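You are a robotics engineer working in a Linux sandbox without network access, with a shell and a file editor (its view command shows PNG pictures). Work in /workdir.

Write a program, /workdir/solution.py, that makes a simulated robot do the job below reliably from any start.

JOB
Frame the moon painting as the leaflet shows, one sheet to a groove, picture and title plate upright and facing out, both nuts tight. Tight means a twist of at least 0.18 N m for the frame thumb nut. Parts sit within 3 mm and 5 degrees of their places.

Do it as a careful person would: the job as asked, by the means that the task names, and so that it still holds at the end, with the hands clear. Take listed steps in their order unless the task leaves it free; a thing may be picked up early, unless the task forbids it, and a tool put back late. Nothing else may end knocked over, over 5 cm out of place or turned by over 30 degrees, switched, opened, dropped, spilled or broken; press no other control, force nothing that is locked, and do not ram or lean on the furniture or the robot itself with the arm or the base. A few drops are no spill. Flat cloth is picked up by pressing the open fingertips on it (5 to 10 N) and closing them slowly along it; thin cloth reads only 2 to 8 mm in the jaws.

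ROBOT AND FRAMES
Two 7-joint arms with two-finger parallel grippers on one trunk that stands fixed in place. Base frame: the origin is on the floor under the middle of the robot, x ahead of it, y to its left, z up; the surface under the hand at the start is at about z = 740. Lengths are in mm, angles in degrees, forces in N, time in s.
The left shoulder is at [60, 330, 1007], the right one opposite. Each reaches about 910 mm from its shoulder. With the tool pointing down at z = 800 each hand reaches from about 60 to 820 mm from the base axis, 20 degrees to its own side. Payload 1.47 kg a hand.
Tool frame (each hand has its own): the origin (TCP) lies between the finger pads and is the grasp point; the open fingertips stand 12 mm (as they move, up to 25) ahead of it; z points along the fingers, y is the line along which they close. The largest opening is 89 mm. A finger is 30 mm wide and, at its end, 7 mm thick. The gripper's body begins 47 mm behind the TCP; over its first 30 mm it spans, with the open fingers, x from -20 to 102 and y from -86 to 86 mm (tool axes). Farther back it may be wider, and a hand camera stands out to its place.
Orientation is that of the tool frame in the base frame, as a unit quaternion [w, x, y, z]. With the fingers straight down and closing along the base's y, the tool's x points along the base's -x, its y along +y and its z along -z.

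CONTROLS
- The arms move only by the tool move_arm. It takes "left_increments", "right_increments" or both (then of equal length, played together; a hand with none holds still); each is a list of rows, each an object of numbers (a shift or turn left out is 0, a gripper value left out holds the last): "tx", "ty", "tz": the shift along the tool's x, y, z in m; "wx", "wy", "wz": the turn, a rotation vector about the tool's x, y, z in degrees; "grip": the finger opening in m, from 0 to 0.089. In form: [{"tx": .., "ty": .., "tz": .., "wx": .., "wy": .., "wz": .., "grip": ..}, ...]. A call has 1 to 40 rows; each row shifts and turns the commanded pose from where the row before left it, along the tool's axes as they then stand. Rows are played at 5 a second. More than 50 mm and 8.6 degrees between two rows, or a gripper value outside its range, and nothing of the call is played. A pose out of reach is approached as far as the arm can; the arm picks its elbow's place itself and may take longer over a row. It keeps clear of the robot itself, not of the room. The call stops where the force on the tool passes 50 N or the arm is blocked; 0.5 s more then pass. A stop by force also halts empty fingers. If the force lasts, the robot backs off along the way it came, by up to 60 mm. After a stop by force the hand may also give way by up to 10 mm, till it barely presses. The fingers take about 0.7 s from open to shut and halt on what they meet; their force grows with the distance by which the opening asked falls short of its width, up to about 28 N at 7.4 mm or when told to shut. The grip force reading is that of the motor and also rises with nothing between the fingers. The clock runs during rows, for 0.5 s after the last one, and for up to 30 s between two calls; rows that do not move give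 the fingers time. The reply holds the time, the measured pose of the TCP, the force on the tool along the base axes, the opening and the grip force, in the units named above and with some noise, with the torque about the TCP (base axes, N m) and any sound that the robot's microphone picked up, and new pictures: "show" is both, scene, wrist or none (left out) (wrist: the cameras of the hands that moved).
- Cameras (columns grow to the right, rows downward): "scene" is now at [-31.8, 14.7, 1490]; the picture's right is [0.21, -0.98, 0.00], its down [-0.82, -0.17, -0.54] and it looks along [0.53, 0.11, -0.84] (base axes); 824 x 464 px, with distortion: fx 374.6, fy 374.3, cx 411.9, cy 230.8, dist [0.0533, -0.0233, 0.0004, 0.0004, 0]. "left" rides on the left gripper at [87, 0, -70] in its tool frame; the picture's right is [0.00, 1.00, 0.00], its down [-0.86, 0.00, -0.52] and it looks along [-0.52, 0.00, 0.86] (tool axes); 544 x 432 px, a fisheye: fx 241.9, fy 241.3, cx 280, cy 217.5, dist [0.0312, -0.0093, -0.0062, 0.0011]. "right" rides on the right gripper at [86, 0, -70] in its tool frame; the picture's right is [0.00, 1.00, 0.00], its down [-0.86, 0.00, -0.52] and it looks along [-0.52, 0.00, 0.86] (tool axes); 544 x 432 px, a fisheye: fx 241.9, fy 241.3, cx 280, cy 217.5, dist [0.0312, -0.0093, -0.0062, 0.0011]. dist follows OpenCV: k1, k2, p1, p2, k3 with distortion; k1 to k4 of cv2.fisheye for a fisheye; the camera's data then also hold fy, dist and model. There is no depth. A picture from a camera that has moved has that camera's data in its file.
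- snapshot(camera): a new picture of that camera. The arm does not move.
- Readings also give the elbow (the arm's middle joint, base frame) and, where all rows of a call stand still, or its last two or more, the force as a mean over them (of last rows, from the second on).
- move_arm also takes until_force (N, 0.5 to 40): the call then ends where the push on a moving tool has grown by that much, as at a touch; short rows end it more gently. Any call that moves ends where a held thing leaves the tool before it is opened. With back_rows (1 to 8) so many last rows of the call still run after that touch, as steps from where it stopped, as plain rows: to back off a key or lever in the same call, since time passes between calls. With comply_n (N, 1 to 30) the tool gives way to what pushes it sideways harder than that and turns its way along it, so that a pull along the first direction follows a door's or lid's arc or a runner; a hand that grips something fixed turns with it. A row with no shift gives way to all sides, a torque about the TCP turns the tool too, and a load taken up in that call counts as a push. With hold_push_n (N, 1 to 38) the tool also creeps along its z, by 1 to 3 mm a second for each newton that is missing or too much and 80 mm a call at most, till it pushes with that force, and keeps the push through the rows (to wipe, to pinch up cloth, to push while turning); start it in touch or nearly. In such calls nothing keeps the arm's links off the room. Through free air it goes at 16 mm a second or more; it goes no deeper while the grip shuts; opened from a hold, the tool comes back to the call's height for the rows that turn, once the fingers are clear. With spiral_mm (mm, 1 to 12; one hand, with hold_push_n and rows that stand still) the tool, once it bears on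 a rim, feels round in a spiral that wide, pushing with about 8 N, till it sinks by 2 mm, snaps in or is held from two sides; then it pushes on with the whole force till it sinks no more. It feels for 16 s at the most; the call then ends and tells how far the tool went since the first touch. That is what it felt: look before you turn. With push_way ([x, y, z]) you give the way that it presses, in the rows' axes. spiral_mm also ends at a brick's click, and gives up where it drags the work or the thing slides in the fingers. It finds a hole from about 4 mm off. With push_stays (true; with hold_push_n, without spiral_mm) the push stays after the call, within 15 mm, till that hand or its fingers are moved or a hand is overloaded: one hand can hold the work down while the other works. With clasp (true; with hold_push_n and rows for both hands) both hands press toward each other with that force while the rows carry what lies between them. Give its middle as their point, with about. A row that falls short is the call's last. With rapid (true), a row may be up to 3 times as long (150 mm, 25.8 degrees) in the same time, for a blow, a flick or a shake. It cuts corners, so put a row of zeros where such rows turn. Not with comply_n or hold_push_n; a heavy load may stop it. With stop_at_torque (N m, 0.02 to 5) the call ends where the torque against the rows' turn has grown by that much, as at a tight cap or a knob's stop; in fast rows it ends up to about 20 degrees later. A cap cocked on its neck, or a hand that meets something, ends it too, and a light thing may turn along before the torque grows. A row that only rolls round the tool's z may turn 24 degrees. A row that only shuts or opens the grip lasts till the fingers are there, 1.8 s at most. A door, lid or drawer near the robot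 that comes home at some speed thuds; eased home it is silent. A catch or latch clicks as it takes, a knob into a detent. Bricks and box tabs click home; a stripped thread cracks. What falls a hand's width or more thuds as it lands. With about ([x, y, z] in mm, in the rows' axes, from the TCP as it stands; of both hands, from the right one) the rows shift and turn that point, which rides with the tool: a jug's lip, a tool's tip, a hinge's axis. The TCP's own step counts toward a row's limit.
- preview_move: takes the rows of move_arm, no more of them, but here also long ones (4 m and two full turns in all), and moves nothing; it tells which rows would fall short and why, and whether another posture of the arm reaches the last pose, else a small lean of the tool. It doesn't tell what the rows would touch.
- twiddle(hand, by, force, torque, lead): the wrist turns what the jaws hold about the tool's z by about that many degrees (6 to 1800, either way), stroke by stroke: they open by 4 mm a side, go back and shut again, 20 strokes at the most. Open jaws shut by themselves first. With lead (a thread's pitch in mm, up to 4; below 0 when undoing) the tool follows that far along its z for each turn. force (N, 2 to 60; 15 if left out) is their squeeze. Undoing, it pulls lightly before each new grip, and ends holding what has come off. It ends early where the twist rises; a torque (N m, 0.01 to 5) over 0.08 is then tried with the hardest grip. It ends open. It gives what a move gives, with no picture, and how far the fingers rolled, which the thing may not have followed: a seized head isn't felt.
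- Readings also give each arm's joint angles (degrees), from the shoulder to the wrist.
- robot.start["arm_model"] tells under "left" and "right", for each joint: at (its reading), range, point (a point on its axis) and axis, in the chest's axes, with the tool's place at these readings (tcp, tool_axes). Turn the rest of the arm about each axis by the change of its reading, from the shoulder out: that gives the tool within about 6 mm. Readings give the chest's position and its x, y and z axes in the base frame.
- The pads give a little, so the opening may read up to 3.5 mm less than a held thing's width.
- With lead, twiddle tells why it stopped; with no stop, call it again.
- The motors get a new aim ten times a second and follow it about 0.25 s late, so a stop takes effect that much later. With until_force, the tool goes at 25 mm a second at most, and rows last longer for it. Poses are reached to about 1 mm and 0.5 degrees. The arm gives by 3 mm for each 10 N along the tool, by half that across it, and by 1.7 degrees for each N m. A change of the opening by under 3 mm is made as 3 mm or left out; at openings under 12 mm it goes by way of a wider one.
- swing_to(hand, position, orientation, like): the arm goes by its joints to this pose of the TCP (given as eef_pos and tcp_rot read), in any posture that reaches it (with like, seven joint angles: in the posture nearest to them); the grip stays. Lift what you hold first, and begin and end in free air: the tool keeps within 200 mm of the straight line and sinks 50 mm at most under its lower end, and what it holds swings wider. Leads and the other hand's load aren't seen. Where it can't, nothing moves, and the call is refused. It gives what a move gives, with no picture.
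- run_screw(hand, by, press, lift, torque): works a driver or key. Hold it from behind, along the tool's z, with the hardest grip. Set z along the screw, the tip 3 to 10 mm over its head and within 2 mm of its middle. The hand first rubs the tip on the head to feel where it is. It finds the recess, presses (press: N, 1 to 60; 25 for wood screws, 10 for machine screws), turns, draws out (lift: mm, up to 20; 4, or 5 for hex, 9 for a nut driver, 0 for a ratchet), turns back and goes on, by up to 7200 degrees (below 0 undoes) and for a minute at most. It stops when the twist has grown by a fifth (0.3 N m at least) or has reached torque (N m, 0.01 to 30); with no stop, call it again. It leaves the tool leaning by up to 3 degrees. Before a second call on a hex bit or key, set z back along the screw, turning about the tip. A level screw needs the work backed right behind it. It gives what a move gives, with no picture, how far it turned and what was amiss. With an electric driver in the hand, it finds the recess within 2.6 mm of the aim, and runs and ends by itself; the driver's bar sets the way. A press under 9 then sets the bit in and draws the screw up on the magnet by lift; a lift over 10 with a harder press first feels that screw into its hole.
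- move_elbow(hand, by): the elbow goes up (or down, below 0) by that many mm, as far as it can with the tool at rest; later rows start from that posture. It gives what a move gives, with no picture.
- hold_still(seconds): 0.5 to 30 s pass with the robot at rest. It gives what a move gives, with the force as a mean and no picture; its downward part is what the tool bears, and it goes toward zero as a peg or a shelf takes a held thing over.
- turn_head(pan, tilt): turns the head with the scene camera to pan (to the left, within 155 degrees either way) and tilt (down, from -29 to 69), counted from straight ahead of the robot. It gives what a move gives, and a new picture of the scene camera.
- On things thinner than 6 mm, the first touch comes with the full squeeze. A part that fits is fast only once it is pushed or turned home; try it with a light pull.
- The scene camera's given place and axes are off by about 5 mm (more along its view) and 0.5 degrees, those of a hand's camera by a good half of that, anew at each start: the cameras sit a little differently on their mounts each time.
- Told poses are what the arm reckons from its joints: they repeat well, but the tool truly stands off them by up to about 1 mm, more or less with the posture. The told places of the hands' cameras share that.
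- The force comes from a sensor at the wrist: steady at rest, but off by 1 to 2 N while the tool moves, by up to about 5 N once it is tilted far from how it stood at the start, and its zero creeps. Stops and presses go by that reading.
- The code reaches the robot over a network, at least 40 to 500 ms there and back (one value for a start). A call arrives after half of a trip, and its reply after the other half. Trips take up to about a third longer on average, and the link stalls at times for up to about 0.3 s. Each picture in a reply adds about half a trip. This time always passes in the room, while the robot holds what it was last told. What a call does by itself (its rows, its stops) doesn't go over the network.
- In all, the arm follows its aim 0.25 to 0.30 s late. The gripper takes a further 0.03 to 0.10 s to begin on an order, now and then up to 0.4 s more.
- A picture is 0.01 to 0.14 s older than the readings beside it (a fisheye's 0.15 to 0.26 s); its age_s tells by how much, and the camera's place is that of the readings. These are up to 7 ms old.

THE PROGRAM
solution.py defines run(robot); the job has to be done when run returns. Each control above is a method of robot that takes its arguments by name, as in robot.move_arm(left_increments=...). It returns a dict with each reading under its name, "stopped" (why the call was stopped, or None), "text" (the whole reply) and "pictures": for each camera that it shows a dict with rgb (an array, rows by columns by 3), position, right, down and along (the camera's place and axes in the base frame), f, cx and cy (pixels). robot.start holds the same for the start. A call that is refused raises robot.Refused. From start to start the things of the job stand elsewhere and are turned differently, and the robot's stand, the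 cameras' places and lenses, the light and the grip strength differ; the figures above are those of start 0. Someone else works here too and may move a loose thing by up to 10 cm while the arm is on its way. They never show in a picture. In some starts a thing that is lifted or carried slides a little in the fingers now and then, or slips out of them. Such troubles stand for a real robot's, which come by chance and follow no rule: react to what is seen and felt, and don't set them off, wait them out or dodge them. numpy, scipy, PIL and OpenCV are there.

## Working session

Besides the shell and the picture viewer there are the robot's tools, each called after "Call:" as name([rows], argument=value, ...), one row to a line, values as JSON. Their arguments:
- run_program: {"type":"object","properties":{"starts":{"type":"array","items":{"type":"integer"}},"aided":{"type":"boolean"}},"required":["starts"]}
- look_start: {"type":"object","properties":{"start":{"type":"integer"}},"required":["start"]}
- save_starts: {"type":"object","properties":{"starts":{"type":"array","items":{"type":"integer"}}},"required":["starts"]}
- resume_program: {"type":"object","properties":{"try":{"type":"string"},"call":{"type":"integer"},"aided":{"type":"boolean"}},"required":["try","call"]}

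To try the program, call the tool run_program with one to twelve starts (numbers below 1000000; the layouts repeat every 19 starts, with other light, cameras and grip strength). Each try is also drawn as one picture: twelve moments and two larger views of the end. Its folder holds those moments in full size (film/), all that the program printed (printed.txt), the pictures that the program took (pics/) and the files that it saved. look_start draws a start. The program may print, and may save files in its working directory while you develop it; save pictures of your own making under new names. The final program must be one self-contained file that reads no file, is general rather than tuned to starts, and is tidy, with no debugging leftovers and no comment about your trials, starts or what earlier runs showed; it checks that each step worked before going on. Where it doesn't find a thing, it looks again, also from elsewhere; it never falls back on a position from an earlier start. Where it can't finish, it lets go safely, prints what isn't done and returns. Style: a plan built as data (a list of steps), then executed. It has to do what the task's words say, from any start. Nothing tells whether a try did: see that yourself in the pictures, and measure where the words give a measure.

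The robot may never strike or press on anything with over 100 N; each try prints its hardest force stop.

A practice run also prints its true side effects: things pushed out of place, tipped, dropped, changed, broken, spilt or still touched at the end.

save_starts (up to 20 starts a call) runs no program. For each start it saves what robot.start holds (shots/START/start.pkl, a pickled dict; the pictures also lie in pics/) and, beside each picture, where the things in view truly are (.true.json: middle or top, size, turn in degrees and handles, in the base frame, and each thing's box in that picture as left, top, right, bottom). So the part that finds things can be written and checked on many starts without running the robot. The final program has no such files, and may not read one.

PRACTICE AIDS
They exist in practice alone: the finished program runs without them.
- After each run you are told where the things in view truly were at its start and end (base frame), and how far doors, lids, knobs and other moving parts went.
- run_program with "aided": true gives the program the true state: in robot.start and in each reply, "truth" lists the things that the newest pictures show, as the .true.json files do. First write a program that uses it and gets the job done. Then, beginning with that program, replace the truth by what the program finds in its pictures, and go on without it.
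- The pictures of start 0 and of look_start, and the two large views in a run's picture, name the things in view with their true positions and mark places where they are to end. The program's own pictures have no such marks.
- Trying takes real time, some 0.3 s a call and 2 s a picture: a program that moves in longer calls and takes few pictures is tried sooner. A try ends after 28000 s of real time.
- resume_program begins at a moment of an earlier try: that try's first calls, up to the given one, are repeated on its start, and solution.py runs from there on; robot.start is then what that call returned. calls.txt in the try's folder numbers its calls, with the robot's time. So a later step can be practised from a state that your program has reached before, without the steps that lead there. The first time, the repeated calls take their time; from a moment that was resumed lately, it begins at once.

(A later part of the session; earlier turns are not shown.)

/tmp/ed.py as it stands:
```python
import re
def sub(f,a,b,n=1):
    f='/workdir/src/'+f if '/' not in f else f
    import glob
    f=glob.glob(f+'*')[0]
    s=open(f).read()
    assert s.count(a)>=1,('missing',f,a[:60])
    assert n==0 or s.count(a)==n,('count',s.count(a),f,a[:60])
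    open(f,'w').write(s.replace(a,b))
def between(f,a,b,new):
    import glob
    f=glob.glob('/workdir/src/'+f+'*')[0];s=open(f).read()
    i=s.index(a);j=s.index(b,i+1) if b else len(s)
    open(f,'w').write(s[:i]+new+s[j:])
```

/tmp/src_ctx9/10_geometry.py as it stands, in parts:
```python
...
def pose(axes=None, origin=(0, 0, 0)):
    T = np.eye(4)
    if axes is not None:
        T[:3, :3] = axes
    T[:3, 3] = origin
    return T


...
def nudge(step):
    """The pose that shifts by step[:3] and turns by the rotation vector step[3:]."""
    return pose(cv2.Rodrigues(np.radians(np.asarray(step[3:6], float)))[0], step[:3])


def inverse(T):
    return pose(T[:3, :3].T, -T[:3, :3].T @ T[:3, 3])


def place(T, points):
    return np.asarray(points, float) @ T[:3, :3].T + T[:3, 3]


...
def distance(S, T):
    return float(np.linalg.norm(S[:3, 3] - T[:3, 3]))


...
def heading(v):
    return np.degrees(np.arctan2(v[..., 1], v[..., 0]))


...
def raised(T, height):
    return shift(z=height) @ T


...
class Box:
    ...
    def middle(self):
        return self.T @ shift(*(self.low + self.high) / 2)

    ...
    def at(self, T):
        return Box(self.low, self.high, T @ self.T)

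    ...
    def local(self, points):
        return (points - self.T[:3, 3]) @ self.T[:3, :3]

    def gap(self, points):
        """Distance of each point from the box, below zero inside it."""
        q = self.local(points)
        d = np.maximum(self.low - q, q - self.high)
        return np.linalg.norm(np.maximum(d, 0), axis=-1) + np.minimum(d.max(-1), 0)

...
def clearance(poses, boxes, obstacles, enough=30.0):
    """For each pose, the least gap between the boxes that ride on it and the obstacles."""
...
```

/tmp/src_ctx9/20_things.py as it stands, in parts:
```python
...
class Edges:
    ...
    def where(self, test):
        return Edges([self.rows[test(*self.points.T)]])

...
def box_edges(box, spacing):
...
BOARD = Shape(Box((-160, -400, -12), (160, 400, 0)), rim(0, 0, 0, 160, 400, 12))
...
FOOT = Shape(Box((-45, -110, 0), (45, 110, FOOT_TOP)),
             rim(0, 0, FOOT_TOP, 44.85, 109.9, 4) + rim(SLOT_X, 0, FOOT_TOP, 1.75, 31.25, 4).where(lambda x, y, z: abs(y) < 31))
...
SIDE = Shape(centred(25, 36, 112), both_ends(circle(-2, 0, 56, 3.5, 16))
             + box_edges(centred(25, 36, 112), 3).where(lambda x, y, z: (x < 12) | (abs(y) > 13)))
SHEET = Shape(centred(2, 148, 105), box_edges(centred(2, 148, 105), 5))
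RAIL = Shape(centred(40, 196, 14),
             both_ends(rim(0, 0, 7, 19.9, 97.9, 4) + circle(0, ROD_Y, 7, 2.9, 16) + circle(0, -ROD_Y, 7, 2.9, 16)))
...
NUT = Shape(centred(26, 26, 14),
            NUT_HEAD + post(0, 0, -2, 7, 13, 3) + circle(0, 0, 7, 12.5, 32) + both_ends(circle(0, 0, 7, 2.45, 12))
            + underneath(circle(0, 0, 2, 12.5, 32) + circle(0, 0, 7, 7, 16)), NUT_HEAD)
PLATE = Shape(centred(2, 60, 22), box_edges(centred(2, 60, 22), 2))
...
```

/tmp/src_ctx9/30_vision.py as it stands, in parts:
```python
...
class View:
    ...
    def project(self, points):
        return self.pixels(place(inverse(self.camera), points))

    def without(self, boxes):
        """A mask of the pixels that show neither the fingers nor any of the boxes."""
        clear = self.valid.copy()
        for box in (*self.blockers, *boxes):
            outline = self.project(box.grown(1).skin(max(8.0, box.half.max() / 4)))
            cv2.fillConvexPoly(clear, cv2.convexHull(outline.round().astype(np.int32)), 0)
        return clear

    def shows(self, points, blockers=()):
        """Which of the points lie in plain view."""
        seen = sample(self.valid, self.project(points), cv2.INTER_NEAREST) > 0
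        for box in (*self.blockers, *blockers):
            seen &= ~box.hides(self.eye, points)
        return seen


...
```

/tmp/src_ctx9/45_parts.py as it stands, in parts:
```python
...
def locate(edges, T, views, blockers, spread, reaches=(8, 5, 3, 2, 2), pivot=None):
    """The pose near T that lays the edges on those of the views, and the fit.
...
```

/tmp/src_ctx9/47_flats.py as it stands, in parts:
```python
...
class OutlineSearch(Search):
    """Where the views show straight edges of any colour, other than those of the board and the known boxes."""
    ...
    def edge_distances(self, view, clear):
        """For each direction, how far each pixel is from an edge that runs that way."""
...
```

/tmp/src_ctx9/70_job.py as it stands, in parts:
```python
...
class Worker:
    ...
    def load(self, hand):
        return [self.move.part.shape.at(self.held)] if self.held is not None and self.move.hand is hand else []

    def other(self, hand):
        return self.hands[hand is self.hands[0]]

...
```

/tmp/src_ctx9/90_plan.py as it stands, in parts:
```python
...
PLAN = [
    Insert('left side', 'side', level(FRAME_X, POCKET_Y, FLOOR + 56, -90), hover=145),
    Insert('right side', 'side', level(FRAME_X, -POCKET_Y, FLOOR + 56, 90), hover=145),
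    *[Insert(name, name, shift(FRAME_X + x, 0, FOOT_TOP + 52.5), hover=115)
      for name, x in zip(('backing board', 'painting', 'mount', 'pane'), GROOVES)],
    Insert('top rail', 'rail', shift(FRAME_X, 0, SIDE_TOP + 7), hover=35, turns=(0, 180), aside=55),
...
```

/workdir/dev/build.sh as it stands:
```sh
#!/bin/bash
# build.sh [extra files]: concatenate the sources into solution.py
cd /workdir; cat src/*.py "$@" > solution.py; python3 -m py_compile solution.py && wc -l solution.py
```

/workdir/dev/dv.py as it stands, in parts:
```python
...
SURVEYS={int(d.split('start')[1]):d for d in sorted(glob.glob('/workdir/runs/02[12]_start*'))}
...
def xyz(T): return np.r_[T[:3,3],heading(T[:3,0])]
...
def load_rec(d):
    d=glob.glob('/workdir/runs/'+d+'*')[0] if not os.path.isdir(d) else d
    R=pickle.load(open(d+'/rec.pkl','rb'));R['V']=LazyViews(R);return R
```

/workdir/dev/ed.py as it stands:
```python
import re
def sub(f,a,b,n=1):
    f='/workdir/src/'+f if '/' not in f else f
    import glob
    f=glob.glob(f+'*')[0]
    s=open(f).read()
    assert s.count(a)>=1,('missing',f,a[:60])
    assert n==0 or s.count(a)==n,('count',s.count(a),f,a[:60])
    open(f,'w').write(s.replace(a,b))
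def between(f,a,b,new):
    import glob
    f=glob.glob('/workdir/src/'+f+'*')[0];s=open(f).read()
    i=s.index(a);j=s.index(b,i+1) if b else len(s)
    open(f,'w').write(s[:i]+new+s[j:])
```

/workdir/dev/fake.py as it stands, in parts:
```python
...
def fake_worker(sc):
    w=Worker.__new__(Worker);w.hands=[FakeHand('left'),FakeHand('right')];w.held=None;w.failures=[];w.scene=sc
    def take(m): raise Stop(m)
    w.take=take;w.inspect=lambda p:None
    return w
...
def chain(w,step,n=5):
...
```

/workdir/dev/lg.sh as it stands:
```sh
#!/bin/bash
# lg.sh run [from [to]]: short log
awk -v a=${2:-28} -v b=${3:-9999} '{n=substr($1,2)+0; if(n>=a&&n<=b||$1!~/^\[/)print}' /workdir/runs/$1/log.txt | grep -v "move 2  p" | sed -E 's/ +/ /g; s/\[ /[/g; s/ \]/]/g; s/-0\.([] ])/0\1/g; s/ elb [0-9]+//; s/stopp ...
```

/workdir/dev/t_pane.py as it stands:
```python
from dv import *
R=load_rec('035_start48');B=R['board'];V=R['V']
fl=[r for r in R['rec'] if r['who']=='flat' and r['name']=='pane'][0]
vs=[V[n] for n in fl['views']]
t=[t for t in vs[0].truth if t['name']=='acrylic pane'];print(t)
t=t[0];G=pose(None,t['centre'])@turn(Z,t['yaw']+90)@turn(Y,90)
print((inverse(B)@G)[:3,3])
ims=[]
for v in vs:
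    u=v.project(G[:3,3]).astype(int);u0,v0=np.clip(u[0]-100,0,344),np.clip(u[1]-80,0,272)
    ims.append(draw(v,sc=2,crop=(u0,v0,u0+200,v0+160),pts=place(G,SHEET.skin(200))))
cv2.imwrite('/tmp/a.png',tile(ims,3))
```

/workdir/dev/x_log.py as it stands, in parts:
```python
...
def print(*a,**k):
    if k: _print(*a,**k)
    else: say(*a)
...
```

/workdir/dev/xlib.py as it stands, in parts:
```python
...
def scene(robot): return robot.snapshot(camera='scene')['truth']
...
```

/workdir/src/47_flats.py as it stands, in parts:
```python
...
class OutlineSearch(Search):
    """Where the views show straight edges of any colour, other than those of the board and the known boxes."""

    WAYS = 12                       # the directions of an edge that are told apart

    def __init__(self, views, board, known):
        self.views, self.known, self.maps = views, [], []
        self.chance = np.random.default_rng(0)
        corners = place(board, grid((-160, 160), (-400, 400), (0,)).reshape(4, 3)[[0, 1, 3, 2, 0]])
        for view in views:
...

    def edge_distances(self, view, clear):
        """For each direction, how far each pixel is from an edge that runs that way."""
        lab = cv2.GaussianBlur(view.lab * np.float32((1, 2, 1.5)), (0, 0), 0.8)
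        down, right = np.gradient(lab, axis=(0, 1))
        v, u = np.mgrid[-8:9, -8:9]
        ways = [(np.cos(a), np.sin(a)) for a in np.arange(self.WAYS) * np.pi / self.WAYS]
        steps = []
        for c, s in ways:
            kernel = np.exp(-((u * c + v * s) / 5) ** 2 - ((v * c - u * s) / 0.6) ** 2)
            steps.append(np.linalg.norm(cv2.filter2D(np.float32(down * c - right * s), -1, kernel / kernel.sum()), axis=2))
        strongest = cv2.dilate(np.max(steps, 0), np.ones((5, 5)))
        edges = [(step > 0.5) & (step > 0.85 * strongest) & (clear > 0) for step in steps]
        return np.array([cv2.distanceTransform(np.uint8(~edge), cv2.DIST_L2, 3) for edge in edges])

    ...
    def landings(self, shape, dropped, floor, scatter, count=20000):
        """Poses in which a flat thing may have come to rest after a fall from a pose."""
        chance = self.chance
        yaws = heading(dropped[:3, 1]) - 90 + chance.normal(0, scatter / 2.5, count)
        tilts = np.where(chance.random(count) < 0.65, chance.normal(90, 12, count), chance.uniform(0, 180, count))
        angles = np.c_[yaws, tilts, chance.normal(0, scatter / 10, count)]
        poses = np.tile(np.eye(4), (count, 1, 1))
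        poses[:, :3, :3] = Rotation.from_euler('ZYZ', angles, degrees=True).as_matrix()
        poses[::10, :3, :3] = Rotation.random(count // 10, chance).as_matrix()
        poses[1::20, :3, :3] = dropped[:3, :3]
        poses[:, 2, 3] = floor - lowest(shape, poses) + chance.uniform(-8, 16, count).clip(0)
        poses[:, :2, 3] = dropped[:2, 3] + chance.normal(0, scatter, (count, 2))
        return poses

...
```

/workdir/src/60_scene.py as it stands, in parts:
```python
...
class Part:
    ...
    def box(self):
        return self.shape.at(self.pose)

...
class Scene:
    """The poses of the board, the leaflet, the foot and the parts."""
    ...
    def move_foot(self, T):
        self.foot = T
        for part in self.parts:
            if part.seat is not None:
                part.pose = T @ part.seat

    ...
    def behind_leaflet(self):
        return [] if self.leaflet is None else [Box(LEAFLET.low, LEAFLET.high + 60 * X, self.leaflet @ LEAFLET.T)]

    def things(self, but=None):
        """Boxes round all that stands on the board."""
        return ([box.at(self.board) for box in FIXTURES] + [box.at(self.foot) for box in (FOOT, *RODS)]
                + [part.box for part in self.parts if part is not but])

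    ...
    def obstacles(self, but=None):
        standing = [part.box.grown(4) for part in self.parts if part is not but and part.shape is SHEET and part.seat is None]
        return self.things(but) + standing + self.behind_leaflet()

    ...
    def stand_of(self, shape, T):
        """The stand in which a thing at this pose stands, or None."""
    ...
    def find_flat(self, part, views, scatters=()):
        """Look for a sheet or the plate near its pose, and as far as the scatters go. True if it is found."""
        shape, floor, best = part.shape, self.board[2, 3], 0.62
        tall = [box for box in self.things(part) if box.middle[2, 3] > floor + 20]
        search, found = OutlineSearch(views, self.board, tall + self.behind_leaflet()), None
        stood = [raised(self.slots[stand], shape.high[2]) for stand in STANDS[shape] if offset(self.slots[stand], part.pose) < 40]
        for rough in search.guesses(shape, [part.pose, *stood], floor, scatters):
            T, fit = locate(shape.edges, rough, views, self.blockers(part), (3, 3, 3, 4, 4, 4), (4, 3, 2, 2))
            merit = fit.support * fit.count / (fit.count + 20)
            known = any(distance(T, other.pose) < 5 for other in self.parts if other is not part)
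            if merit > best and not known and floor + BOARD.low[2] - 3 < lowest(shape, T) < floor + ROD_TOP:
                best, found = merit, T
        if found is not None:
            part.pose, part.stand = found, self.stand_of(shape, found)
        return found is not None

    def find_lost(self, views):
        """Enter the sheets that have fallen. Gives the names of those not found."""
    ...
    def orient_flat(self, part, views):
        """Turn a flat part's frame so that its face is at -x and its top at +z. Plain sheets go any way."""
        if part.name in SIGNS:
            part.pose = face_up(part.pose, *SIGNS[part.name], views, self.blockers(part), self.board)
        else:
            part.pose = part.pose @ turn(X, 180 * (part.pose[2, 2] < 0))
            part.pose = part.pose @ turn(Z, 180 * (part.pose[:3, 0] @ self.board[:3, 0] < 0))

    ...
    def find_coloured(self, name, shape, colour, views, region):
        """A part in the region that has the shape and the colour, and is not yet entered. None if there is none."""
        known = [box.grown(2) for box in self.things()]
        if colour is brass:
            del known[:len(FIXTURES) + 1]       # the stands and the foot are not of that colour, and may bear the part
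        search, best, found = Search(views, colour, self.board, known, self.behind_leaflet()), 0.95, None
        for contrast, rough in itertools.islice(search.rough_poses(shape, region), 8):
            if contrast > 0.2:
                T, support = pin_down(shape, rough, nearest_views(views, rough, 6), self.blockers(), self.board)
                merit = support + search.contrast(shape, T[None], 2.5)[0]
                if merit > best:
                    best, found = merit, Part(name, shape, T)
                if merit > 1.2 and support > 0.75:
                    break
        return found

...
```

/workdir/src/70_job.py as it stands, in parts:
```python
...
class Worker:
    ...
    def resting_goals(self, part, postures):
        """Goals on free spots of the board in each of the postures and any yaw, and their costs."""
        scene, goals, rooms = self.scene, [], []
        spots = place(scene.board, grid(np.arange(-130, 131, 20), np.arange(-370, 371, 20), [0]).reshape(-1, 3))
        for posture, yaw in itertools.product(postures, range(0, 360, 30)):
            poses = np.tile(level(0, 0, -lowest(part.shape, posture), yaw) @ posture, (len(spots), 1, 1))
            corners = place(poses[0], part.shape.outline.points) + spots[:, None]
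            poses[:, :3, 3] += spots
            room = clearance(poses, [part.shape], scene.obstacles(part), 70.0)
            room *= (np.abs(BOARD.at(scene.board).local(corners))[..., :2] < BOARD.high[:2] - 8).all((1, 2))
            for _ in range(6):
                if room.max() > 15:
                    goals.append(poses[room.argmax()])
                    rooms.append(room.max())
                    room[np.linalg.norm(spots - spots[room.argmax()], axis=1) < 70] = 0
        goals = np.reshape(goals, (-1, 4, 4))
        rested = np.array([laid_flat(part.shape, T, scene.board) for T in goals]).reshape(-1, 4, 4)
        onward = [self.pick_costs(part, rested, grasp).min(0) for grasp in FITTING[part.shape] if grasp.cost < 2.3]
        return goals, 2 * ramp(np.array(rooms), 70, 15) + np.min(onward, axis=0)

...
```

```bash
cd /workdir; cat > /tmp/e2.py <<'EOF'
exec(open('/workdir/dev/ed.py').read())
between('70','# How a part may have slid in the fingers','# How far off a held part may be','''# Where else a held part may be: along the tool's x and y, downward, and turned about the tool's y.
SLIDES = {SHEET: ((0, 1.4, 0, 0), (0, -1.4, 0, 0)), NUT: ()}
ANY_SLIDES = ((0, 0, 5, 0), (0, 0, 10, 0), (0, 0, 15, 0), (5, 0, 0, 0), (-5, 0, 0, 0),
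              *((0, 0, down, by) for down in (0, 6, 12) for by in (6, -6, 12, -12)))
''')
between('70','        for x, down, by in SLIDES[:1]','        support, T = best\n','''        margin, enough = (0.15, 0.85) if shape is SHEET else (0.08, 0.72)
        for x, y, down, by in ((0, 0, 0, 0), *SLIDES.get(shape, ANY_SLIDES)):
            start = raised(pivot @ nudge((x, y, 0, 0, by, 0)) @ inverse(pivot) @ tool @ self.held, -down)
            T, fit = locate(shape.edges, start, [view], hiding, spread, (10, 7, 4, 3, 2, 2), pivot)
            if fit.support > best[0] + margin:
                best = (fit.support, T)
            if best[0] > enough:
                break
''')
EOF
python3 /tmp/e2.py; cd dev; cat fake.py; python3 t_pane.py; grep -n "FLAT\|DROP\|SAY" ../runs/035_start48/log.txt | cut -c1-220 | head -20
```

```text
from dv import *
import time
class FakeHand(Hand):
    wound_up=False
    def __init__(s,name):
        s.name=name;s.sign=1 if name=='left' else -1;s.shoulder=vec(60,330*s.sign,1007)
        s.rest=shift(*s.shoulder)@pointing_down(220,240*s.sign,90,130*s.sign)
    def can_visit(s,stops): return True
class Stop(Exception): pass
def fake_worker(sc):
    w=Worker.__new__(Worker);w.hands=[FakeHand('left'),FakeHand('right')];w.held=None;w.failures=[];w.scene=sc
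    def take(m): raise Stop(m)
    w.take=take;w.inspect=lambda p:None
    return w
def desc(m,B):
    st=np.array(m.stops)
    return '%s w%d op%.0f c%.1f lean %.0f>%.0f sp%.0f roll %.0f>%.0f to %s t%.0f'%(m.hand.name[0],m.grasp.width,m.grasp.opening,m.grasp.cost,tilt(st[1]@DOWN),tilt(st[-1]@DOWN),m.hand.spare_reach(st).min(),m.hand.roll(st[1]),m.hand.roll(st[-1]),(inverse(B)@m.goal)[:3,3].round().astype(int).tolist(),tilt(m.goal))
def chain(w,step,n=5):
    "moves until the step's part is fitted"
    sc=w.scene;out=[]
    for k in range(n):
        try: step.attempt(w)
        except Stop as e: m=e.args[0]
        except Trouble as e: out.append(str(e));return out,False
        out.append(desc(m,sc.board));m.part.pose=m.goal;m.part.stand=sc.stand_of(m.part.shape,m.goal)
        if m.hover==step.hover: m.part.seat=inverse(sc.foot)@m.goal;return out,True
        if m.part.shape is NUT: m.part.pose=laid_flat(NUT,m.goal,sc.board)
        if m.part.shape is SHEET and m.part.name!='painting': sc.orient_flat(m.part,[])
    return out,False
def scene_of(s):
    f='/workdir/dev/scene_%d.pkl'%s;c=calibrated(s);sc=Scene(c['B']);sc.move_foot(c['F']);sc.find_standing(c['V'],c['scene'])
    if not os.path.exists(f):
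        sc.leaflet=find_leaflet(c['V']+[c['scene']],c['B']);sc.find_loose(c['V'])
        pickle.dump((sc.leaflet,[(p.name,p.pose) for p in sc.parts if p.shape not in STANDS]),open(f,'wb'))
    else:
        sc.leaflet,ps=pickle.load(open(f,'rb'));sc.parts+=[Part(n,dict(side=SIDE,rail=RAIL,nut=NUT)[n],T) for n,T in ps]
    return sc
[{'name': 'acrylic pane', 'centre': [596.0, -37.0, 770.0], 'size': [148.0, 2.0, 105.0], 'yaw': 179.0, 'tilt': 90, 'foot_top_z': [743.0, 797.0]}]
[ 115.42 -165.51   18.46]
68:[91] DROP painting 2 8 [ -40.6 -290.5  146.1]
69:[91] SAY painting: INJECTED; looking again.
72:[118] FLAT painting True v [34, 32, 35, 33, 37, 36] at [ -38.9 -273.2   54.8] normal 89 stand err [ 1.  -0.3 -1.6] tilt 1/0
78:[132] FLAT painting True v [38, 39, 40, 41] at [ -39.4 -273.6   56.3] normal 89 stand err [ 0.5 -0.6 -0.1] tilt 1/0
113:[176] DROP pane 12 8 [  42.8 -129.1  244.6]
114:[176] SAY pane: INJECTED; looking again.
118:[204] FLAT pane True v [60, 61, 58, 57, 63, 59] at [ 36.4 -35.3  10.8] normal 12  err [-77.  131.5  -7.6] tilt 102/90
124:[219] FLAT pane False v [64, 65, 66, 67] at [ 36.4 -35.3  10.8] normal 12  err [-77.  131.5  -7.6] tilt 102/90
126:[219] SAY pane: the pane is not where it was; looking again.
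128:[245] FLAT pane False v [76, 77, 74, 73, 79, 75] at [  42.8 -129.1  244.6] normal 90  err [-72.1  37.6 226.2] tilt 0/90
130:[271] FLAT pane True v [76, 88, 77, 74, 73, 79, 86, 89, 85, 75, 78, 90] at [ 37.3 -35.7  19.6] normal 1  err [-76.1 131.    1.1] tilt 90/90
136:[286] FLAT pane False v [92, 93, 94, 95] at [ 37.3 -35.7  19.6] normal 1  err [-76.1 131.    1.1] tilt 90/90
138:[286] SAY pane: the pane is not where it was; looking again.
141:[313] FLAT pane False v [104, 105, 102, 101, 107, 103] at [  42.8 -129.1  244.6] normal 90  err [-72.1  37.6 226.2] tilt 0/90
144:[340] FLAT pane True v [104, 116, 105, 102, 101, 107, 114, 117, 113, 103, 106, 118] at [ 35.8 -27.9   6. ] normal 15  err [-77.5 138.9 -12.4] tilt 104/90
150:[353] FLAT pane True v [120, 121, 122, 123] at [ 35.5 -27.8   6.4] normal 15  err [-77.7 139.  -12. ] tilt 104/90
155:[353] SAY pane: the pane cannot be taken where it is; looking again.
157:[379] FLAT pane False v [132, 133, 130, 129, 135, 131] at [  42.8 -129.1  244.6] normal 90  err [-72.1  37.6 226.2] tilt 0/90
159:[405] FLAT pane False v [132, 144, 133, 130, 129, 142, 135, 145, 141, 131, 134, 146] at [  42.8 -129.1  244.6] normal 90  err [-72.1  37.6 226.2] tilt 0/90
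161:[431] FLAT pane False v [132, 144, 133, 130, 129, 142, 135, 145, 141, 156, 131, 134, 146, 158, 154, 127, 153, 147] at [  42.8 -129.1  244.6] normal 90  err [-72.1  37.6 226.2] tilt 0/90
```

View /tmp/a.png

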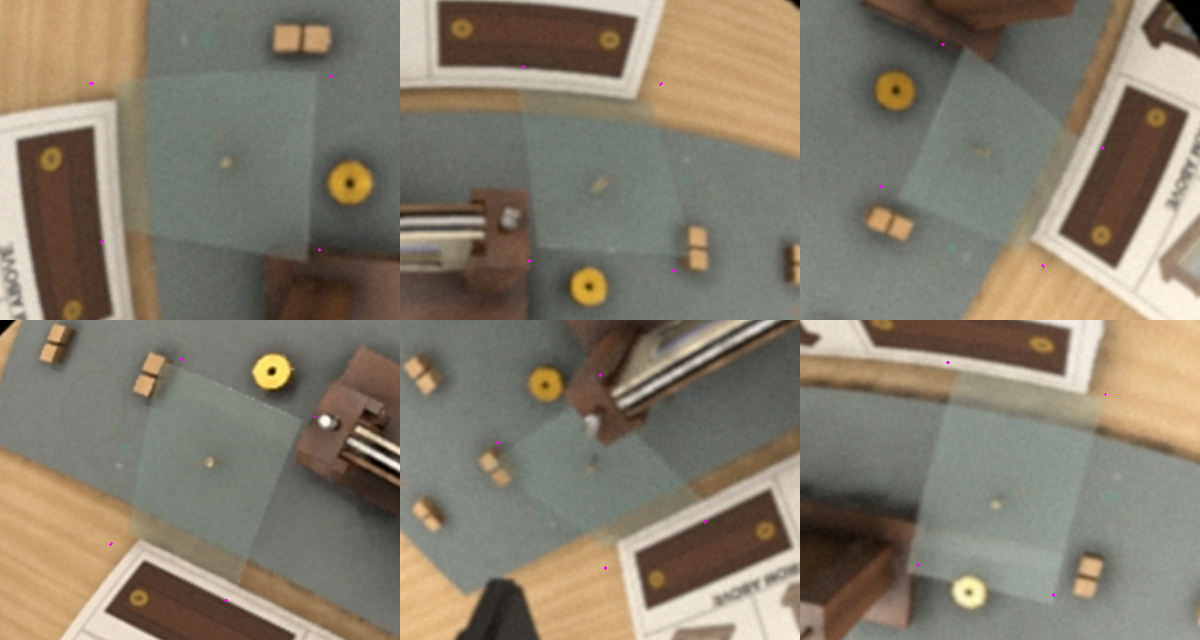

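```bash
cd /workdir; cat > /tmp/e3.py <<'EOF'
exec(open('/workdir/dev/ed.py').read())
between('47','    """Where the views show straight edges of any colour','    def edge_distances','''    """Where the views show straight edges of any colour.

    The tall boxes are left out. Of the low ones, on which a thing may lie, only their own edges are.
    """

    WAYS = 12                       # the directions of an edge that are told apart

    def __init__(self, views, tall, low, solid):
        self.views, self.known, self.maps = views, solid, []
        self.chance = np.random.default_rng(0)
        rims = np.vstack([box_edges(box, 1).points for box in low])
        for view in views:
            clear = view.without(tall)
            for u, v in view.project(rims[view.shows(rims, low)]).round().astype(int):
                clear[v - 2:v + 3, u - 2:u + 3] = 0
            self.maps.append((self.edge_distances(view, clear), clear))

''')
between('47','        yaws = heading(dropped','        poses = np.tile','''        yaws = heading(dropped[:3, 1]) - 90 + chance.normal(0, scatter / 2.5, count) + 90 * (chance.random(count) < 0.25)
        tilts = np.where(chance.random(count) < 0.65, chance.normal(90, 12, count), chance.uniform(0, 180, count))
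        angles = np.c_[yaws, tilts, chance.normal(0, 5 + scatter / 10, count)]
''')
between('60','        tall = [box for box in self.things(part)','        stood = ','''        tall = [box for box in self.things(part) if box.middle[2, 3] > floor + 20] + self.behind_leaflet()
        low = [BOARD.at(self.board), FOOT.at(self.foot)] + [other.box for other in self.parts if other.shape is RAIL]
        search, found = OutlineSearch(views, tall, low, [FOOT.at(self.foot)]), None
''')
sub('60','''            known = any(distance(T, other.pose) < 5 for other in self.parts if other is not part)
            if merit > best and not known and floor''','''            taken = any(distance(T, other.pose) < 5 for other in self.parts if other is not part)
            taken |= clearance([T], [shape], search.known)[0] < -7
            if merit > best and not taken and floor''')
EOF
python3 /tmp/e3.py; cd dev; sed -i 's/    w.take=take;/    w.park=lambda h:None;w.take=take;/' fake.py; cat > t_pane2.py <<'EOF'
from fake import *
R=load_rec('035_start48');B=R['board'];V=R['V']
nm=[r for r in R['rec'] if r['who']=='nomove' and r['name']=='pane'][0]
SH=dict(side=SIDE,rail=RAIL,nut=NUT,plate=PLATE)
fl=[r for r in R['rec'] if r['who']=='flat' and r['name']=='pane' and len(r['views'])==6]
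for r in fl[:4]:
    sc=Scene(B);sc.move_foot(nm['foot']);sc.leaflet=R['leaflet'];t0=time.time()
    for n,T,seat,me in nm['parts']:
        if me: continue
        p=Part(n,SH.get(n,SHEET),T);p.seat=seat;p.stand=sc.stand_of(p.shape,T);sc.parts.append(p)
    n0=min(r['views'])//12*12;n0=[n for n in range(max(r['views'])-11,min(r['views'])+1) if V[n].hand=='left' and V[n+6].hand=='right' and V[n+5].hand=='left'][0]
    p=Part('pane',SHEET,fl[0]['T']);sc.lost=[p];miss=sc.find_lost(V[n0:n0+12])
    print(miss,(inverse(B)@p.pose)[:3,3],p.pose[:3,0],p.pose[:3,1],'%.0fs'%(time.time()-t0),flush=True)
    if not miss:
        sc.orient_flat(p,[]);w=fake_worker(sc);p.sure=True;print(chain(w,next(q for q in PLAN if q.title=='pane')))
EOF
python3 t_pane2.py & (python3 t_flats.py $(ls -d ../runs/031_start* | sed 's/.*start//' | head -8) > /tmp/flats_new.txt 2>&1); wait; cat /tmp/flats_new.txt | cut -c1-200
```

```text
[] [ 115.75 -166.08   18.54] [-0.35  0.01 -0.94] [-0.93  0.01  0.35] 9s
(['r w2 op24 c4.2 lean 47>45 sp325 roll 81>-75 to [-40, -290, 56] t180', 'l w2 op28 c0.0 lean 0>0 sp82 roll -39>-67 to [28, 0, 74] t0'], True)
[] [ 115.59 -165.99   18.66] [-0.35  0.01 -0.93] [-0.93  0.01  0.36] 9s
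(['r w2 op24 c4.2 lean 47>45 sp325 roll 81>-75 to [-40, -290, 56] t180', 'l w2 op28 c0.0 lean 0>0 sp82 roll -39>-67 to [28, 0, 74] t0'], True)
[] [ 115.64 -165.9    18.63] [-0.35  0.01 -0.94] [-0.94  0.01  0.35] 10s
(['r w2 op24 c4.2 lean 47>45 sp325 roll 81>-75 to [-40, -290, 56] t180', 'l w2 op28 c0.0 lean 0>0 sp82 roll -39>-67 to [28, 0, 74] t0'], True)
[] [ 115.76 -166.2    18.91] [-0.35  0.01 -0.94] [-0.94  0.01  0.35] 10s
(['r w2 op24 c4.2 lean 47>45 sp325 roll 81>-75 to [-40, -290, 56] t180', 'l w2 op28 c0.0 lean 0>0 sp82 roll -39>-67 to [28, 0, 74] t0'], True)
0 backi err 0.3  face up -1.0 9s
      True l w2 op35 c8.8 lean 20>0 sp303 roll -94>-97 to [60, 290, 56] t0 0s
0 paint err 0.7  face up 1.0 9s
      True r w2 op23 c4.6 lean 50>0 sp330 roll 7>-67 to [-40, -290, 78] t90 | r w2 op26 c0.9 lean 45>45 sp214 roll -59>-81 to [-40, -290, 56] t0 2s
0 plate err 0.2  face up 1.0 10s
      True r w60 op74 c1.4 lean 3>5 sp353 roll 35>103 to [-40, -340, 16] t90 | r w60 op74 c0.0 lean 45>45 sp402 roll 102>47 to [-115, -190, 15] t0 1s
Traceback (most recent call last):
  File "/workdir/dev/t_flats.py", line 5, in <module>
    R=load_rec('/workdir/runs/031_start%d'%s);B=R['board'];aft=[r for r in R['rec'] if r['who']=='after'][0];V=R['V'][aft['views'][0]:]
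                                                               ~~~~~~~~~~~~~~~~~~~~~~~~~~~~~~~~~~~~~~~~~~^^^
IndexError: list index out of range
```

```bash
cd /workdir/dev; python3 -c "
import pickle,glob
GT={};[GT.update(pickle.load(open(f,'rb'))) for f in glob.glob('gt_*.pkl')];print(sorted({k[0] for k in GT}))"; (python3 t_flats.py 3 5 9 11 19 > /tmp/f1.txt 2>&1 & python3 t_flats.py 21 23 24 25 27 > /tmp/f2.txt 2>&1; wait); cat /tmp/f1.txt /tmp/f2.txt | cut -c1-120
```

```text
[0, 3, 9, 19, 23, 25, 27]
3 backi err 0.1  face up -1.0 10s
      True l w2 op23 c5.0 lean 40>0 sp236 roll -101>-107 to [60, 290, 56] t0 1s
3 paint err 5.4  face up 0.1 9s
      True r w2 op26 c1.2 lean 46>45 sp110 roll -81>-61 to [-40, -290, 78] t90 | r w2 op26 c0.9 lean 45>45 sp99 roll -48
3 plate err 0.7  face up 1.0 10s
      True l w60 op74 c0.0 lean 37>55 sp170 roll 47>51 to [-115, -190, 15] t0 1s
Traceback (most recent call last):
  File "/workdir/dev/t_flats.py", line 5, in <module>
    R=load_rec('/workdir/runs/031_start%d'%s);B=R['board'];aft=[r for r in R['rec'] if r['who']=='after'][0];V=R['V'][af
                                                               ~~~~~~~~~~~~~~~~~~~~~~~~~~~~~~~~~~~~~~~~~~^^^
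IndexError: list index out of range
Traceback (most recent call last):
  File "/workdir/dev/t_flats.py", line 5, in <module>
    R=load_rec('/workdir/runs/031_start%d'%s);B=R['board'];aft=[r for r in R['rec'] if r['who']=='after'][0];V=R['V'][af
                                                               ~~~~~~~~~~~~~~~~~~~~~~~~~~~~~~~~~~~~~~~~~~^^^
IndexError: list index out of range
```

```bash
cd /workdir/dev; (python3 t_flats.py 9 19 > /tmp/f1.txt 2>&1 & python3 t_flats.py 23 25 27 > /tmp/f2.txt 2>&1; wait); cat /tmp/f1.txt /tmp/f2.txt | cut -c1-120; W=200 ./lg.sh 035_start49 0 200 | grep -v "  t[0-9]" | head -60
```

```text
9 backi err 2.1 stand face up -0.1 11s
      True  0s
9 paint err 0.6  face up -1.0 11s
      True r w2 op23 c5.0 lean 59>0 sp266 roll -42>-59 to [-40, -290, 56] t0 1s
19 backi err 0.4  face up -0.8 10s
      True l w2 op19 c3.9 lean 26>0 sp305 roll 103>92 to [60, 290, 56] t0 1s
19 paint err 0.4  face up -1.0 11s
      True r w2 op27 c7.5 lean 48>0 sp341 roll -43>-59 to [-40, -290, 56] t0 1s
23 backi err 0.2  face up -1.0 10s
      True l w2 op28 c10.3 lean 40>0 sp56 roll 81>-99 to [60, 290, 56] t180 1s
23 paint err 0.8  face up -1.0 11s
      True r w2 op27 c7.5 lean 47>0 sp301 roll -42>-58 to [-40, -290, 56] t0 1s
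25 backi err 0.3  face up -1.0 10s
      True l w2 op35 c8.8 lean 20>0 sp204 roll -103>-104 to [60, 290, 56] t0 0s
25 paint err 0.3  face up -1.0 11s
      True r w2 op27 c7.5 lean 48>0 sp230 roll -44>-57 to [-40, -290, 56] t0 1s
27 backi err 0.4  face up -1.0 11s
      True l w2 op23 c5.0 lean 35>0 sp388 roll 105>-108 to [-40, 290, 56] t0 1s
27 paint err 0.5  face up 1.0 11s
      True l w2 op23 c5.5 lean 40>0 sp136 roll -25>-102 to [-40, 290, 56] t0 1s
27 mount err 0.5  face up 1.0 11s
      True l w2 op23 c4.6 lean 41>0 sp193 roll 74>67 to [-40, 290, 56] t0 1s
27 pane err 0.1  face up -1.0 10s
      True r w2 op23 c4.6 lean 40>0 sp344 roll -63>-55 to [-40, -290, 56] t0 0s
27 plate err 0.2  face up 1.0 10s
      True r w60 op74 c0.0 lean 32>60 sp256 roll 54>57 to [-115, -190, 15] t0 1s
[27] find_standing other v [] sup 0.77 n 366 d [12.9 -0.7 -1.6] 0.2 
[27] locate_stand other v [0, 1, 3] sup 0.94 n 476 d [-0.1 0.4 0.1] 0.1 
[27] stand backing board [0, 1, 3] sup [0.88, 0.88, 0.46] d [-3. 0.1 0.3] err [0.8 0. 0.4] tilt 3.5/3
[27] locate_stand other v [6, 7, 9] sup 0.78 n 489 d [-0.2 0. 0] 0.0 
[27] stand pane [6, 7, 9] sup [0.26, 0.47, 0.45] d [2.5 0.7 0.6] err [1.1 0.6 0.7] tilt 2.8/3
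[27] locate_stand other v [2, 0, 3] sup 0.91 n 560 d [0. 0.5 0.2] 0.0 
[27] stand mount [2, 0, 3] sup [0.7, 0.7, 0.51] d [-2.3 0. 0.1] err [1.5 -0.4 0.3] tilt 1.6/3
[27] locate_stand other v [8, 6, 11] sup 0.87 n 545 d [0 -0.1 0] 0.0 
[27] stand painting [8, 6, 11] sup [0.81, 0.78, 0.36] d [-2.9 0.3 0.6] err [0.8 -0.1 0.7] tilt 3.9/3
[27] locate_stand other v [8, 6, 10] sup 0.93 n 675 d [-0.1 0. 0.1] 0.0 err [1.2 -0.4 -11.3] tilt 0.0/0
[27] stand plate [8, 6, 10] sup [0.8, 0.73, 0.73] d [-0.6 0 0.3] err [0.7 -0.5 -0.1] tilt 3.6/0
[27] FOUND [('rail', [-85.0, 0.0, 7.0], 0, True), ('side', [-151.0, -30.0, 56.0], 0, False), ('side', [52.0, -159.0, 56.0], 0, True), ('nut', [131.0, -83.0, 7.0], 0, True), ('nut', [-77.0, 164.0, 7.0]
[42] NEAR side True v [12, 13, 14, 15] at [-150.8 -29.6 56.2] tilt 0 err [0.3 0.5 -0.2] /0
[42] TAKE side left lean 0>0 slant 0 op 60 w 36 cost 0.0 at [-150.8 -29.6 56.2] tilt 0 to [37.9 81.9 72.] t0 cpu 22
[45] sight SIDE v [16] sup 0.87 n 122 d [-0.6 -1.7 -0.1] 0.3 err [-0.3 -1.3 -0.3] tilt 0.0/0
[47] t152 l move 12 until_=5 p [345.7 229.4 857.7] F [0.4 0.6 0.3] T [-0.1, 0.05, 0.01] op 60.0 
[48] sight SIDE v [17] sup 0.91 n 122 d [-0.1 0.2 0.] 0.1 err [-0.4 -1.1 -0.3] tilt 0.0/0
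[50] t157 l move 4 p [348. 228.7 893.5] F [0.3 0.3 0.1] T [-0.05, 0.03, 0.0] op 0.0 row 4: the held thing left the tool 
[50] SAY left side: it slipped out of the left hand; looking again.
[77] foot/recover FOOT v [18, 19, 20] sup 0.87 n 2838 d [0. 0.2 -0.1] 0.1 err [0.6 -0.1 -0.5] tilt 0.1/0
[77] FOUND [('rail', [-85.0, 0.0, 7.0], 0, True), ('side', [52.0, -159.0, 56.0], 0, True), ('nut', [131.0, -83.0, 7.0], 0, True), ('nut', [-77.0, 164.0, 7.0], 0, True)] missing ['side']
[92] t295 l swin 0 like=[64.5, -42.0, -35.4, 123.2, -22.8, 92.9, -97.48955292199915] p [279.4 570. 1097.4] F [0.3 0.5 0.1] T [-0.06, 0.04, 0.01] op 88.3 
[104] FOUND [('rail', [-85.0, 0.0, 7.0], 0, True), ('side', [52.0, -158.0, 56.0], 0, True), ('nut', [131.0, -83.0, 7.0], 0, True), ('nut', [-77.0, 164.0, 7.0], 0, True)] missing ['side']
[106] t364 r swin 0 like=[11.0, 15.4, 25.1, 90.0, -6.7, 76.2, -97.48955292199915] p [279.3 -569.9 1097.2] F [-0.4 -0.3 0.7] T [0.05, -0.05, 0.0] op 88.7 
[120] t397 l swin 0 like=[64.5, -42.0, -35.4, 123.2, -22.8, 92.9, -97.48955292199915] p [279.9 570.2 1097.5] F [0.3 0.8 0.5] T [-0.11, 0.04, 0.01] op 88.3 
[133] FOUND [('rail', [-85.0, 0.0, 7.0], 0, True), ('side', [52.0, -158.0, 56.0], 0, True), ('nut', [131.0, -83.0, 7.0], 0, True), ('nut', [-77.0, 164.0, 7.0], 0, True)] missing ['side']
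[135] t475 r swin 0 like=[11.0, 15.4, 25.1, 90.0, -6.7, 76.2, -97.48955292199915] p [280. -570.3 1096.8] F [-0.6 -0.4 1.3] T [0.05, -0.09, 0.01] op 88.7 
[135] TAKE side left lean 0>0 slant 0 op 60 w 36 cost 0.0 at [51.5 -158.5 56.1] tilt 0 to [37.9 82.1 71.8] t0 cpu 142
[138] sight SIDE v [54] sup 0.88 n 122 d [-1.4 -2.2 0] 1.4 err [-1. -1.8 -0.3] tilt 0.0/0
[140] t487 l move 12 until_=5 p [548.8 102.7 858.5] F [0. 0.8 0.3] T [-0.13, -0.01, 0.02] op 59.7 
[141] sight SIDE v [55] sup 0.81 n 122 d [-0.1 -0.2 0.2] 0.9 err [-1.1 -2. -0.1] tilt 0.0/0
[143] SLIPS {'painting': 1.17, 'plate': 0.76, 'backing board': 0.69}
[145] t496 l move 3 until_=4 p [534. 345.9 1017.9] F [0.2 0.6 0.1] T [-0.09, 0.02, 0.02] op 35.9 
[146] foot/line_up FOOT v [56] sup 0.98 n 124 d [-0.6 -0.7 0.] 0.2 err [0. -0.9 -0.4] tilt 0.0/0
[146] held v 56 sup 0.86 n 122 x1 d [0.7 0.1 1.8] [0 0.4 0] err [0.6 -1. -0.3] tilt 0.4/0
[147] t499 l move 3 until_=4 p [533.7 344.6 1020.1] F [0.3 0.8 0.1] T [-0.14, 0.03, 0.03] op 35.9 
[148] foot/line_up FOOT v [57] sup 0.89 n 129 d [0.1 0.2 0.] 0.0 err [0.2 -0.7 -0.4] tilt 0.0/0
[148] held v 57 sup 0.86 n 121 x1 d [-0.3 0. 0.4] [0 0.2 0] err [0.5 -0.8 -0.3] tilt 0.1/0
[149] t501 l move 40 until_=3.5 p [534. 345.4 1014.5] F [0.1 0.6 0.4] T [-0.07, 0.03, 0.02] op 35.9 row 5: TOUCH 
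[150] t502 l move 3 hold_p=8.0 p [534.5 345.4 1014.4] F [-1.5 0.6 8.2] T [-0.06, 0.25, 0.02] op 35.9 
[151] t507 l move 3 hold_p=6.0 spiral=2.5 p [531.5 342.6 1003.2] F [-0.9 0.6 0.8] T [-0.07, 0.21, 0.02] op 35.9 row 3: it sank and bears again, or is held from two sides 
[152] t515 l move 40 until_=10 p [533.8 342.7 885.5] F [0.3 1.4 0.3] T [-0.18, 0.04, 0.02] op 35.9 
[153] t517 l move 4 until_=10 p [534.1 342.9 881.1] F [0.2 1.1 1.1] T [-0.16, -0.02, 0.02] op 35.9 row 4: TOUCH 
[154] t519 l move 6 hold_p=4.5 p [533.7 343.1 880.9] F [0.2 1. 3.7] T [-0.12, 0.09, 0.01] op 35.9 
[155] t520 l move 6 hold_p=4.5 p [534.4 342.9 880.9] F [-0.2 0.5 3.3] T [-0.09, 0.02, -0.02] op 35.9 
[156] t522 l move 6 hold_p=4.5 p [534. 343.5 881.] F [-0.9 0.1 5.6] T [-0.01, 0.08, 0.04] op 35.9 
[157] t524 l move 6 hold_p=4.5 p [533.2 342.9 880.7] F [1.5 0.9 5.1] T [0.0, 0.04, 0.0] op 35.9 
[158] t526 l move 6 hold_p=4.5 p [533.2 342.2 880.9] F [-0.2 1.8 4.7] T [-0.09, 0.02, 0.01] op 35.9 
[159] t528 l move 6 hold_p=4.5 p [533.1 342.4 880.9] F [0.4 0.9 3.9] T [-0.1, 0.06, 0.01] op 35.9 
[159] LOWER side False aim [0 0.] at [-0.2 -2.5 4.6] turn [0.1 0. -0.1]
[161] t533 l move 3 until_=4 p [533.8 345.1 1021.2] F [0.2 0.5 0.6] T [-0.08, 0.02, 0.01] op 35.9 
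[162] foot/line_up FOOT v [58] sup 0.85 n 123 d [0 -1.2 0] 0.1 err [0.1 -0.8 -0.4] tilt 0.0/0
[162] foot/line_up FOOT v [58] sup 0.84 n 120 d [-2.6 0.2 0.] 1.8 err [0.4 -0.8 -0.4] tilt 0.0/0
[162] foot/line_up FOOT v [58] sup 0.84 n 124 d [2.4 -0.4 0] 1.7 err [-0.3 -0.9 -0.4] tilt 0.0/0
[162] foot/line_up FOOT v [58] sup 0.53 n 117 d [-0.8 0.4 0] 0.6 err [5.1 -0.8 -0.4] tilt 0.0/0
[162] foot/line_up FOOT v [58] sup 0.69 n 129 d [3.6 -0.9 0.] 2.5 err [-2. -0.9 -0.4] tilt 0.0/0
[162] held v 58 sup 0.83 n 122 x2 d [0.2 0 4.5] [0 0.3 0] err [1. -1.2 -0.6] tilt 0.5/0
[163] t535 l move 3 until_=4 p [533.5 343.5 1024.7] F [0.2 0.9 0.2] T [-0.13, 0.02, 0.02] op 35.9 
[164] foot/line_up FOOT v [59] sup 0.81 n 131 d [-0.3 1.1 0] 0.2 err [-0.2 0.3 -0.4] tilt 0.0/0
[164] foot/line_up FOOT v [59] sup 0.79 n 133 d [-2.5 0.7 0] 1.7 err [0.2 0.8 -0.4] tilt 0.0/0
```

```bash
cd /workdir/dev; W=220 ./lg.sh 035_start49 170 2000 | grep "FOUND\|SAY\|NEAR\|TAKE" | head -12; python3 - <<'EOF'
from dv import *
for d in sorted(glob.glob('/workdir/runs/03[2-5]*')):
    R=load_rec(d);L=R['leaflet']
    t=[t for p in R['pics'] for t in p['truth'] if 'leaflet' in t['name'] or 'instr' in t['name']]
    print(d[-11:],None if L is None else xyz(inverse(R['board'])@L), t and ((place(L,[70,0,132])-t[0]['centre']).round() if L is not None else t[0]))
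EOF
```

```text
[221] SAY right side: no side is to be seen; looking again.
[248] FOUND [('rail', [-85.0, 0.0, 7.0], 0, True), ('nut', [131.0, -83.0, 7.0], 0, True), ('nut', [-77.0, 164.0, 7.0], 0, True)] missing ['side']
[275] FOUND [('rail', [-85.0, 0.0, 7.0], 0, True), ('side', [265.0, -62.0, 56.0], 92, False), ('nut', [131.0, -83.0, 7.0], 0, True), ('nut', [-77.0, 164.0, 7.0], 0, True)] missing []
[290] NEAR side True v [95, 96, 97, 98] at [266.7 -81.7 58.9] tilt 90 []
[290] TAKE side left lean 51>60 slant 0 op 49 w 25 cost 2.2 at [266.7 -81.7 58.9] tilt 90 to [-130. 270. 56.] t0 cpu 206
[293] SAY right side: the side is not where it was; looking again.
[321] FOUND [('rail', [-85.0, 0.0, 7.0], 0, True), ('nut', [131.0, -83.0, 7.0], 0, True), ('nut', [-77.0, 164.0, 7.0], 0, True)] missing ['side']
[348] FOUND [('rail', [-85.0, 0.0, 7.0], 0, True), ('side', [269.0, -84.0, 55.0], 90, False), ('nut', [131.0, -83.0, 7.0], 0, True), ('nut', [-77.0, 164.0, 7.0], 0, True)] missing []
[356] NEAR side True v [124, 125] at [269.1 -72.7 52.4] tilt 90 []
[358] SAY right side: the side cannot be taken where it is; looking again.
[384] FOUND [('rail', [-85.0, 0.0, 7.0], 0, True), ('nut', [131.0, -83.0, 7.0], 0, True), ('nut', [-77.0, 165.0, 7.0], 0, True)] missing ['side']
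[411] FOUND [('rail', [-85.0, 0.0, 7.0], 0, True), ('side', [271.0, -83.0, 45.0], 90, False), ('nut', [131.0, -83.0, 7.0], 0, True), ('nut', [-77.0, 165.0, 7.0], 0, True)] missing []
032_start38 [225.31  35.61 -12.    -3.51] [-24.   0.  -1.]
032_start43 [219.38  31.11 -12.    -0.28] [-25.  -1.  -1.]
033_start39 [211.02  33.08 -12.     1.38] [-24.   1.  -2.]
033_start40 [255.48  11.42 -12.    -8.19] [-23.   5.  -1.]
033_start42 [269.64  30.09 -12.   -16.28] [-23.   7.  -2.]
033_start43 [219.92  31.64 -12.    -0.14] [-25.  -1.  -1.]
033_start44 [ 244.67 -147.51  -12.      9.75] [-20.  -3.  -2.]
033_start46 [259.96  -4.16 -12.     9.61] [-24.  -6.  -1.]
033_start50 [ 238.49 -119.87  -12.     13.  ] [-20.  -5.  -2.]
033_start53 [207.23 -40.09 -12.    -2.57] [-24.  -1.  -1.]
034_start38 [225.16  35.87 -12.    -3.51] [-24.   0.  -1.]
034_start40 [255.6   11.16 -12.    -8.15] [-23.   5.  -1.]
034_start44 [ 244.34 -147.65  -12.      9.69] [-21.  -4.  -2.]
034_start45 [256.26   5.04 -12.   -14.52] [-21.   7.  -2.]
034_start47 [250.32  28.13 -12.    16.42] [-22.  -4.  -2.]
034_start54 [200.4  101.11 -12.     3.46] [-25.  -1.  -1.]
035_start48 [187.03   4.69 -12.    -0.04] [-24.  -0.  -1.]
035_start49 [233.57  50.41 -12.     8.84] [-22.  -4.  -1.]
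035_start51 [224.26  59.88 -12.    -1.27] [-23.   1.  -1.]
035_start52 [220.03  21.45 -12.    -5.76] [-25.   2.  -2.]
```

```bash
cd /workdir; cat > /tmp/e4.py <<'EOF'
exec(open('/workdir/dev/ed.py').read())
sub('70','''            room = clearance(poses, [part.shape], scene.obstacles(part), 70.0)
            room *= (np.abs(BOARD.at(scene.board).local(corners))[..., :2] < BOARD.high[:2] - 8).all((1, 2))
''','''            to_edge = (BOARD.high - np.abs(BOARD.at(scene.board).local(corners)))[..., :2].min((1, 2))
            room = np.minimum(clearance(poses, [part.shape], scene.obstacles(part), 70.0), to_edge + 7)
''')
sub('60','''                if merit > best:
                    best, found = merit, Part(name, shape, T)
''','''                if any(box.gap(T[:3, 3]) < 6 for box in self.behind_leaflet()):
                    continue        # it is only printed there
                if merit > best:
                    best, found = merit, Part(name, shape, T)
''')
EOF
python3 /tmp/e4.py; cd dev; cat t_plan.py; (python3 t_plan.py 0 2 7 8 16 > /tmp/f1.txt 2>&1 & python3 t_plan.py 1 4 5 6 15 11 > /tmp/f2.txt 2>&1; wait); cat /tmp/f1.txt /tmp/f2.txt | cut -c1-230
```

```text
from fake import *
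for s in (map(int,sys.argv[1:]) if sys.argv[1:] else SURVEYS):
    sc=scene_of(s);w=fake_worker(sc);print(s,s%19,[p.name[:4]+'?'*(not p.sure) for p in sc.parts[:5]],flush=True)
    for step in PLAN:
        if isinstance(step,Insert):
            t0=time.time();ms,ok=chain(w,step)
            if len(ms)>1 or not ok: print('   ',step.title,ok,' | '.join(m if isinstance(m,str) else desc(m,sc.board) for m in ms[:-1] if ok or 1),'' if ok else ms[-1],'%.0fs'%(time.time()-t0))
Traceback (most recent call last):
  File "/workdir/dev/t_plan.py", line 3, in <module>
    sc=scene_of(s);w=fake_worker(sc);print(s,s%19,[p.name[:4]+'?'*(not p.sure) for p in sc.parts[:5]],flush=True)
  File "/workdir/dev/fake.py", line 31, in scene_of
    f='/workdir/dev/scene_%d.pkl'%s;c=calibrated(s);sc=Scene(c['B']);sc.move_foot(c['F']);sc.find_standing(c['V'],c['scene'])
                                      ~~~~~~~~~~^^^
  File "/workdir/dev/dv.py", line 78, in calibrated
    d=SURVEYS[s];V,Ms,tr=load_survey(d);W=[v for v in V if v.mount]
      ~~~~~~~^^^
KeyError: 0
Traceback (most recent call last):
  File "/workdir/dev/t_plan.py", line 3, in <module>
    sc=scene_of(s);w=fake_worker(sc);print(s,s%19,[p.name[:4]+'?'*(not p.sure) for p in sc.parts[:5]],flush=True)
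  File "/workdir/dev/fake.py", line 31, in scene_of
    f='/workdir/dev/scene_%d.pkl'%s;c=calibrated(s);sc=Scene(c['B']);sc.move_foot(c['F']);sc.find_standing(c['V'],c['scene'])
                                      ~~~~~~~~~~^^^
  File "/workdir/dev/dv.py", line 78, in calibrated
    d=SURVEYS[s];V,Ms,tr=load_survey(d);W=[v for v in V if v.mount]
      ~~~~~~~^^^
KeyError: 1
```

```bash
cd /workdir/dev; L=$(python3 -c "
from dv import *
k=sorted(SURVEYS,key=lambda s:s%19);print(*k[::2],'|',*k[1::2])"); echo $L; (python3 t_plan.py ${L%|*} > /tmp/f1.txt 2>&1 & python3 t_plan.py ${L#*|} > /tmp/f2.txt 2>&1; wait); cat /tmp/f1.txt /tmp/f2.txt | cut -c1-230 | sed "s/\['back.*//"
```

```text
19 21 24 26 30 34 | 20 23 25 27 33 35
19 0 
    right side True r w36 op60 c1.4 lean 0>45 sp115 roll -157>-123 to [-110, -310, 56] t0  4s
21 2 
    right side True r w36 op60 c1.4 lean 1>45 sp60 roll -152>-126 to [-110, -310, 56] t0  5s
24 5 
26 7 
    right side True l w25 op49 c2.9 lean 38>15 sp137 roll 4>92 to [-110, 250, 18] t90  4s
30 11 
34 15 
20 1 
23 4 
25 6 
    right nut True l w26 op46 c1.4 lean 6>15 sp62 roll -159>91 to [-90, 150, 10] t30  44s
27 8 
    right side True r w36 op60 c0.0 lean 13>0 sp64 roll -145>84 to [-30, -150, 12] t90  4s
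33 14 
35 16 
    right side True r w25 op49 c3.6 lean 15>15 sp75 roll 29>-65 to [-70, 70, 18] t90 | l w25 op49 c1.5 lean 45>45 sp395 roll -42>105 to [-110, 290, 56] t0  9s
```

```bash
cd /workdir; dev/build.sh dev/x_log.py
```

```text
2279 solution.py
```

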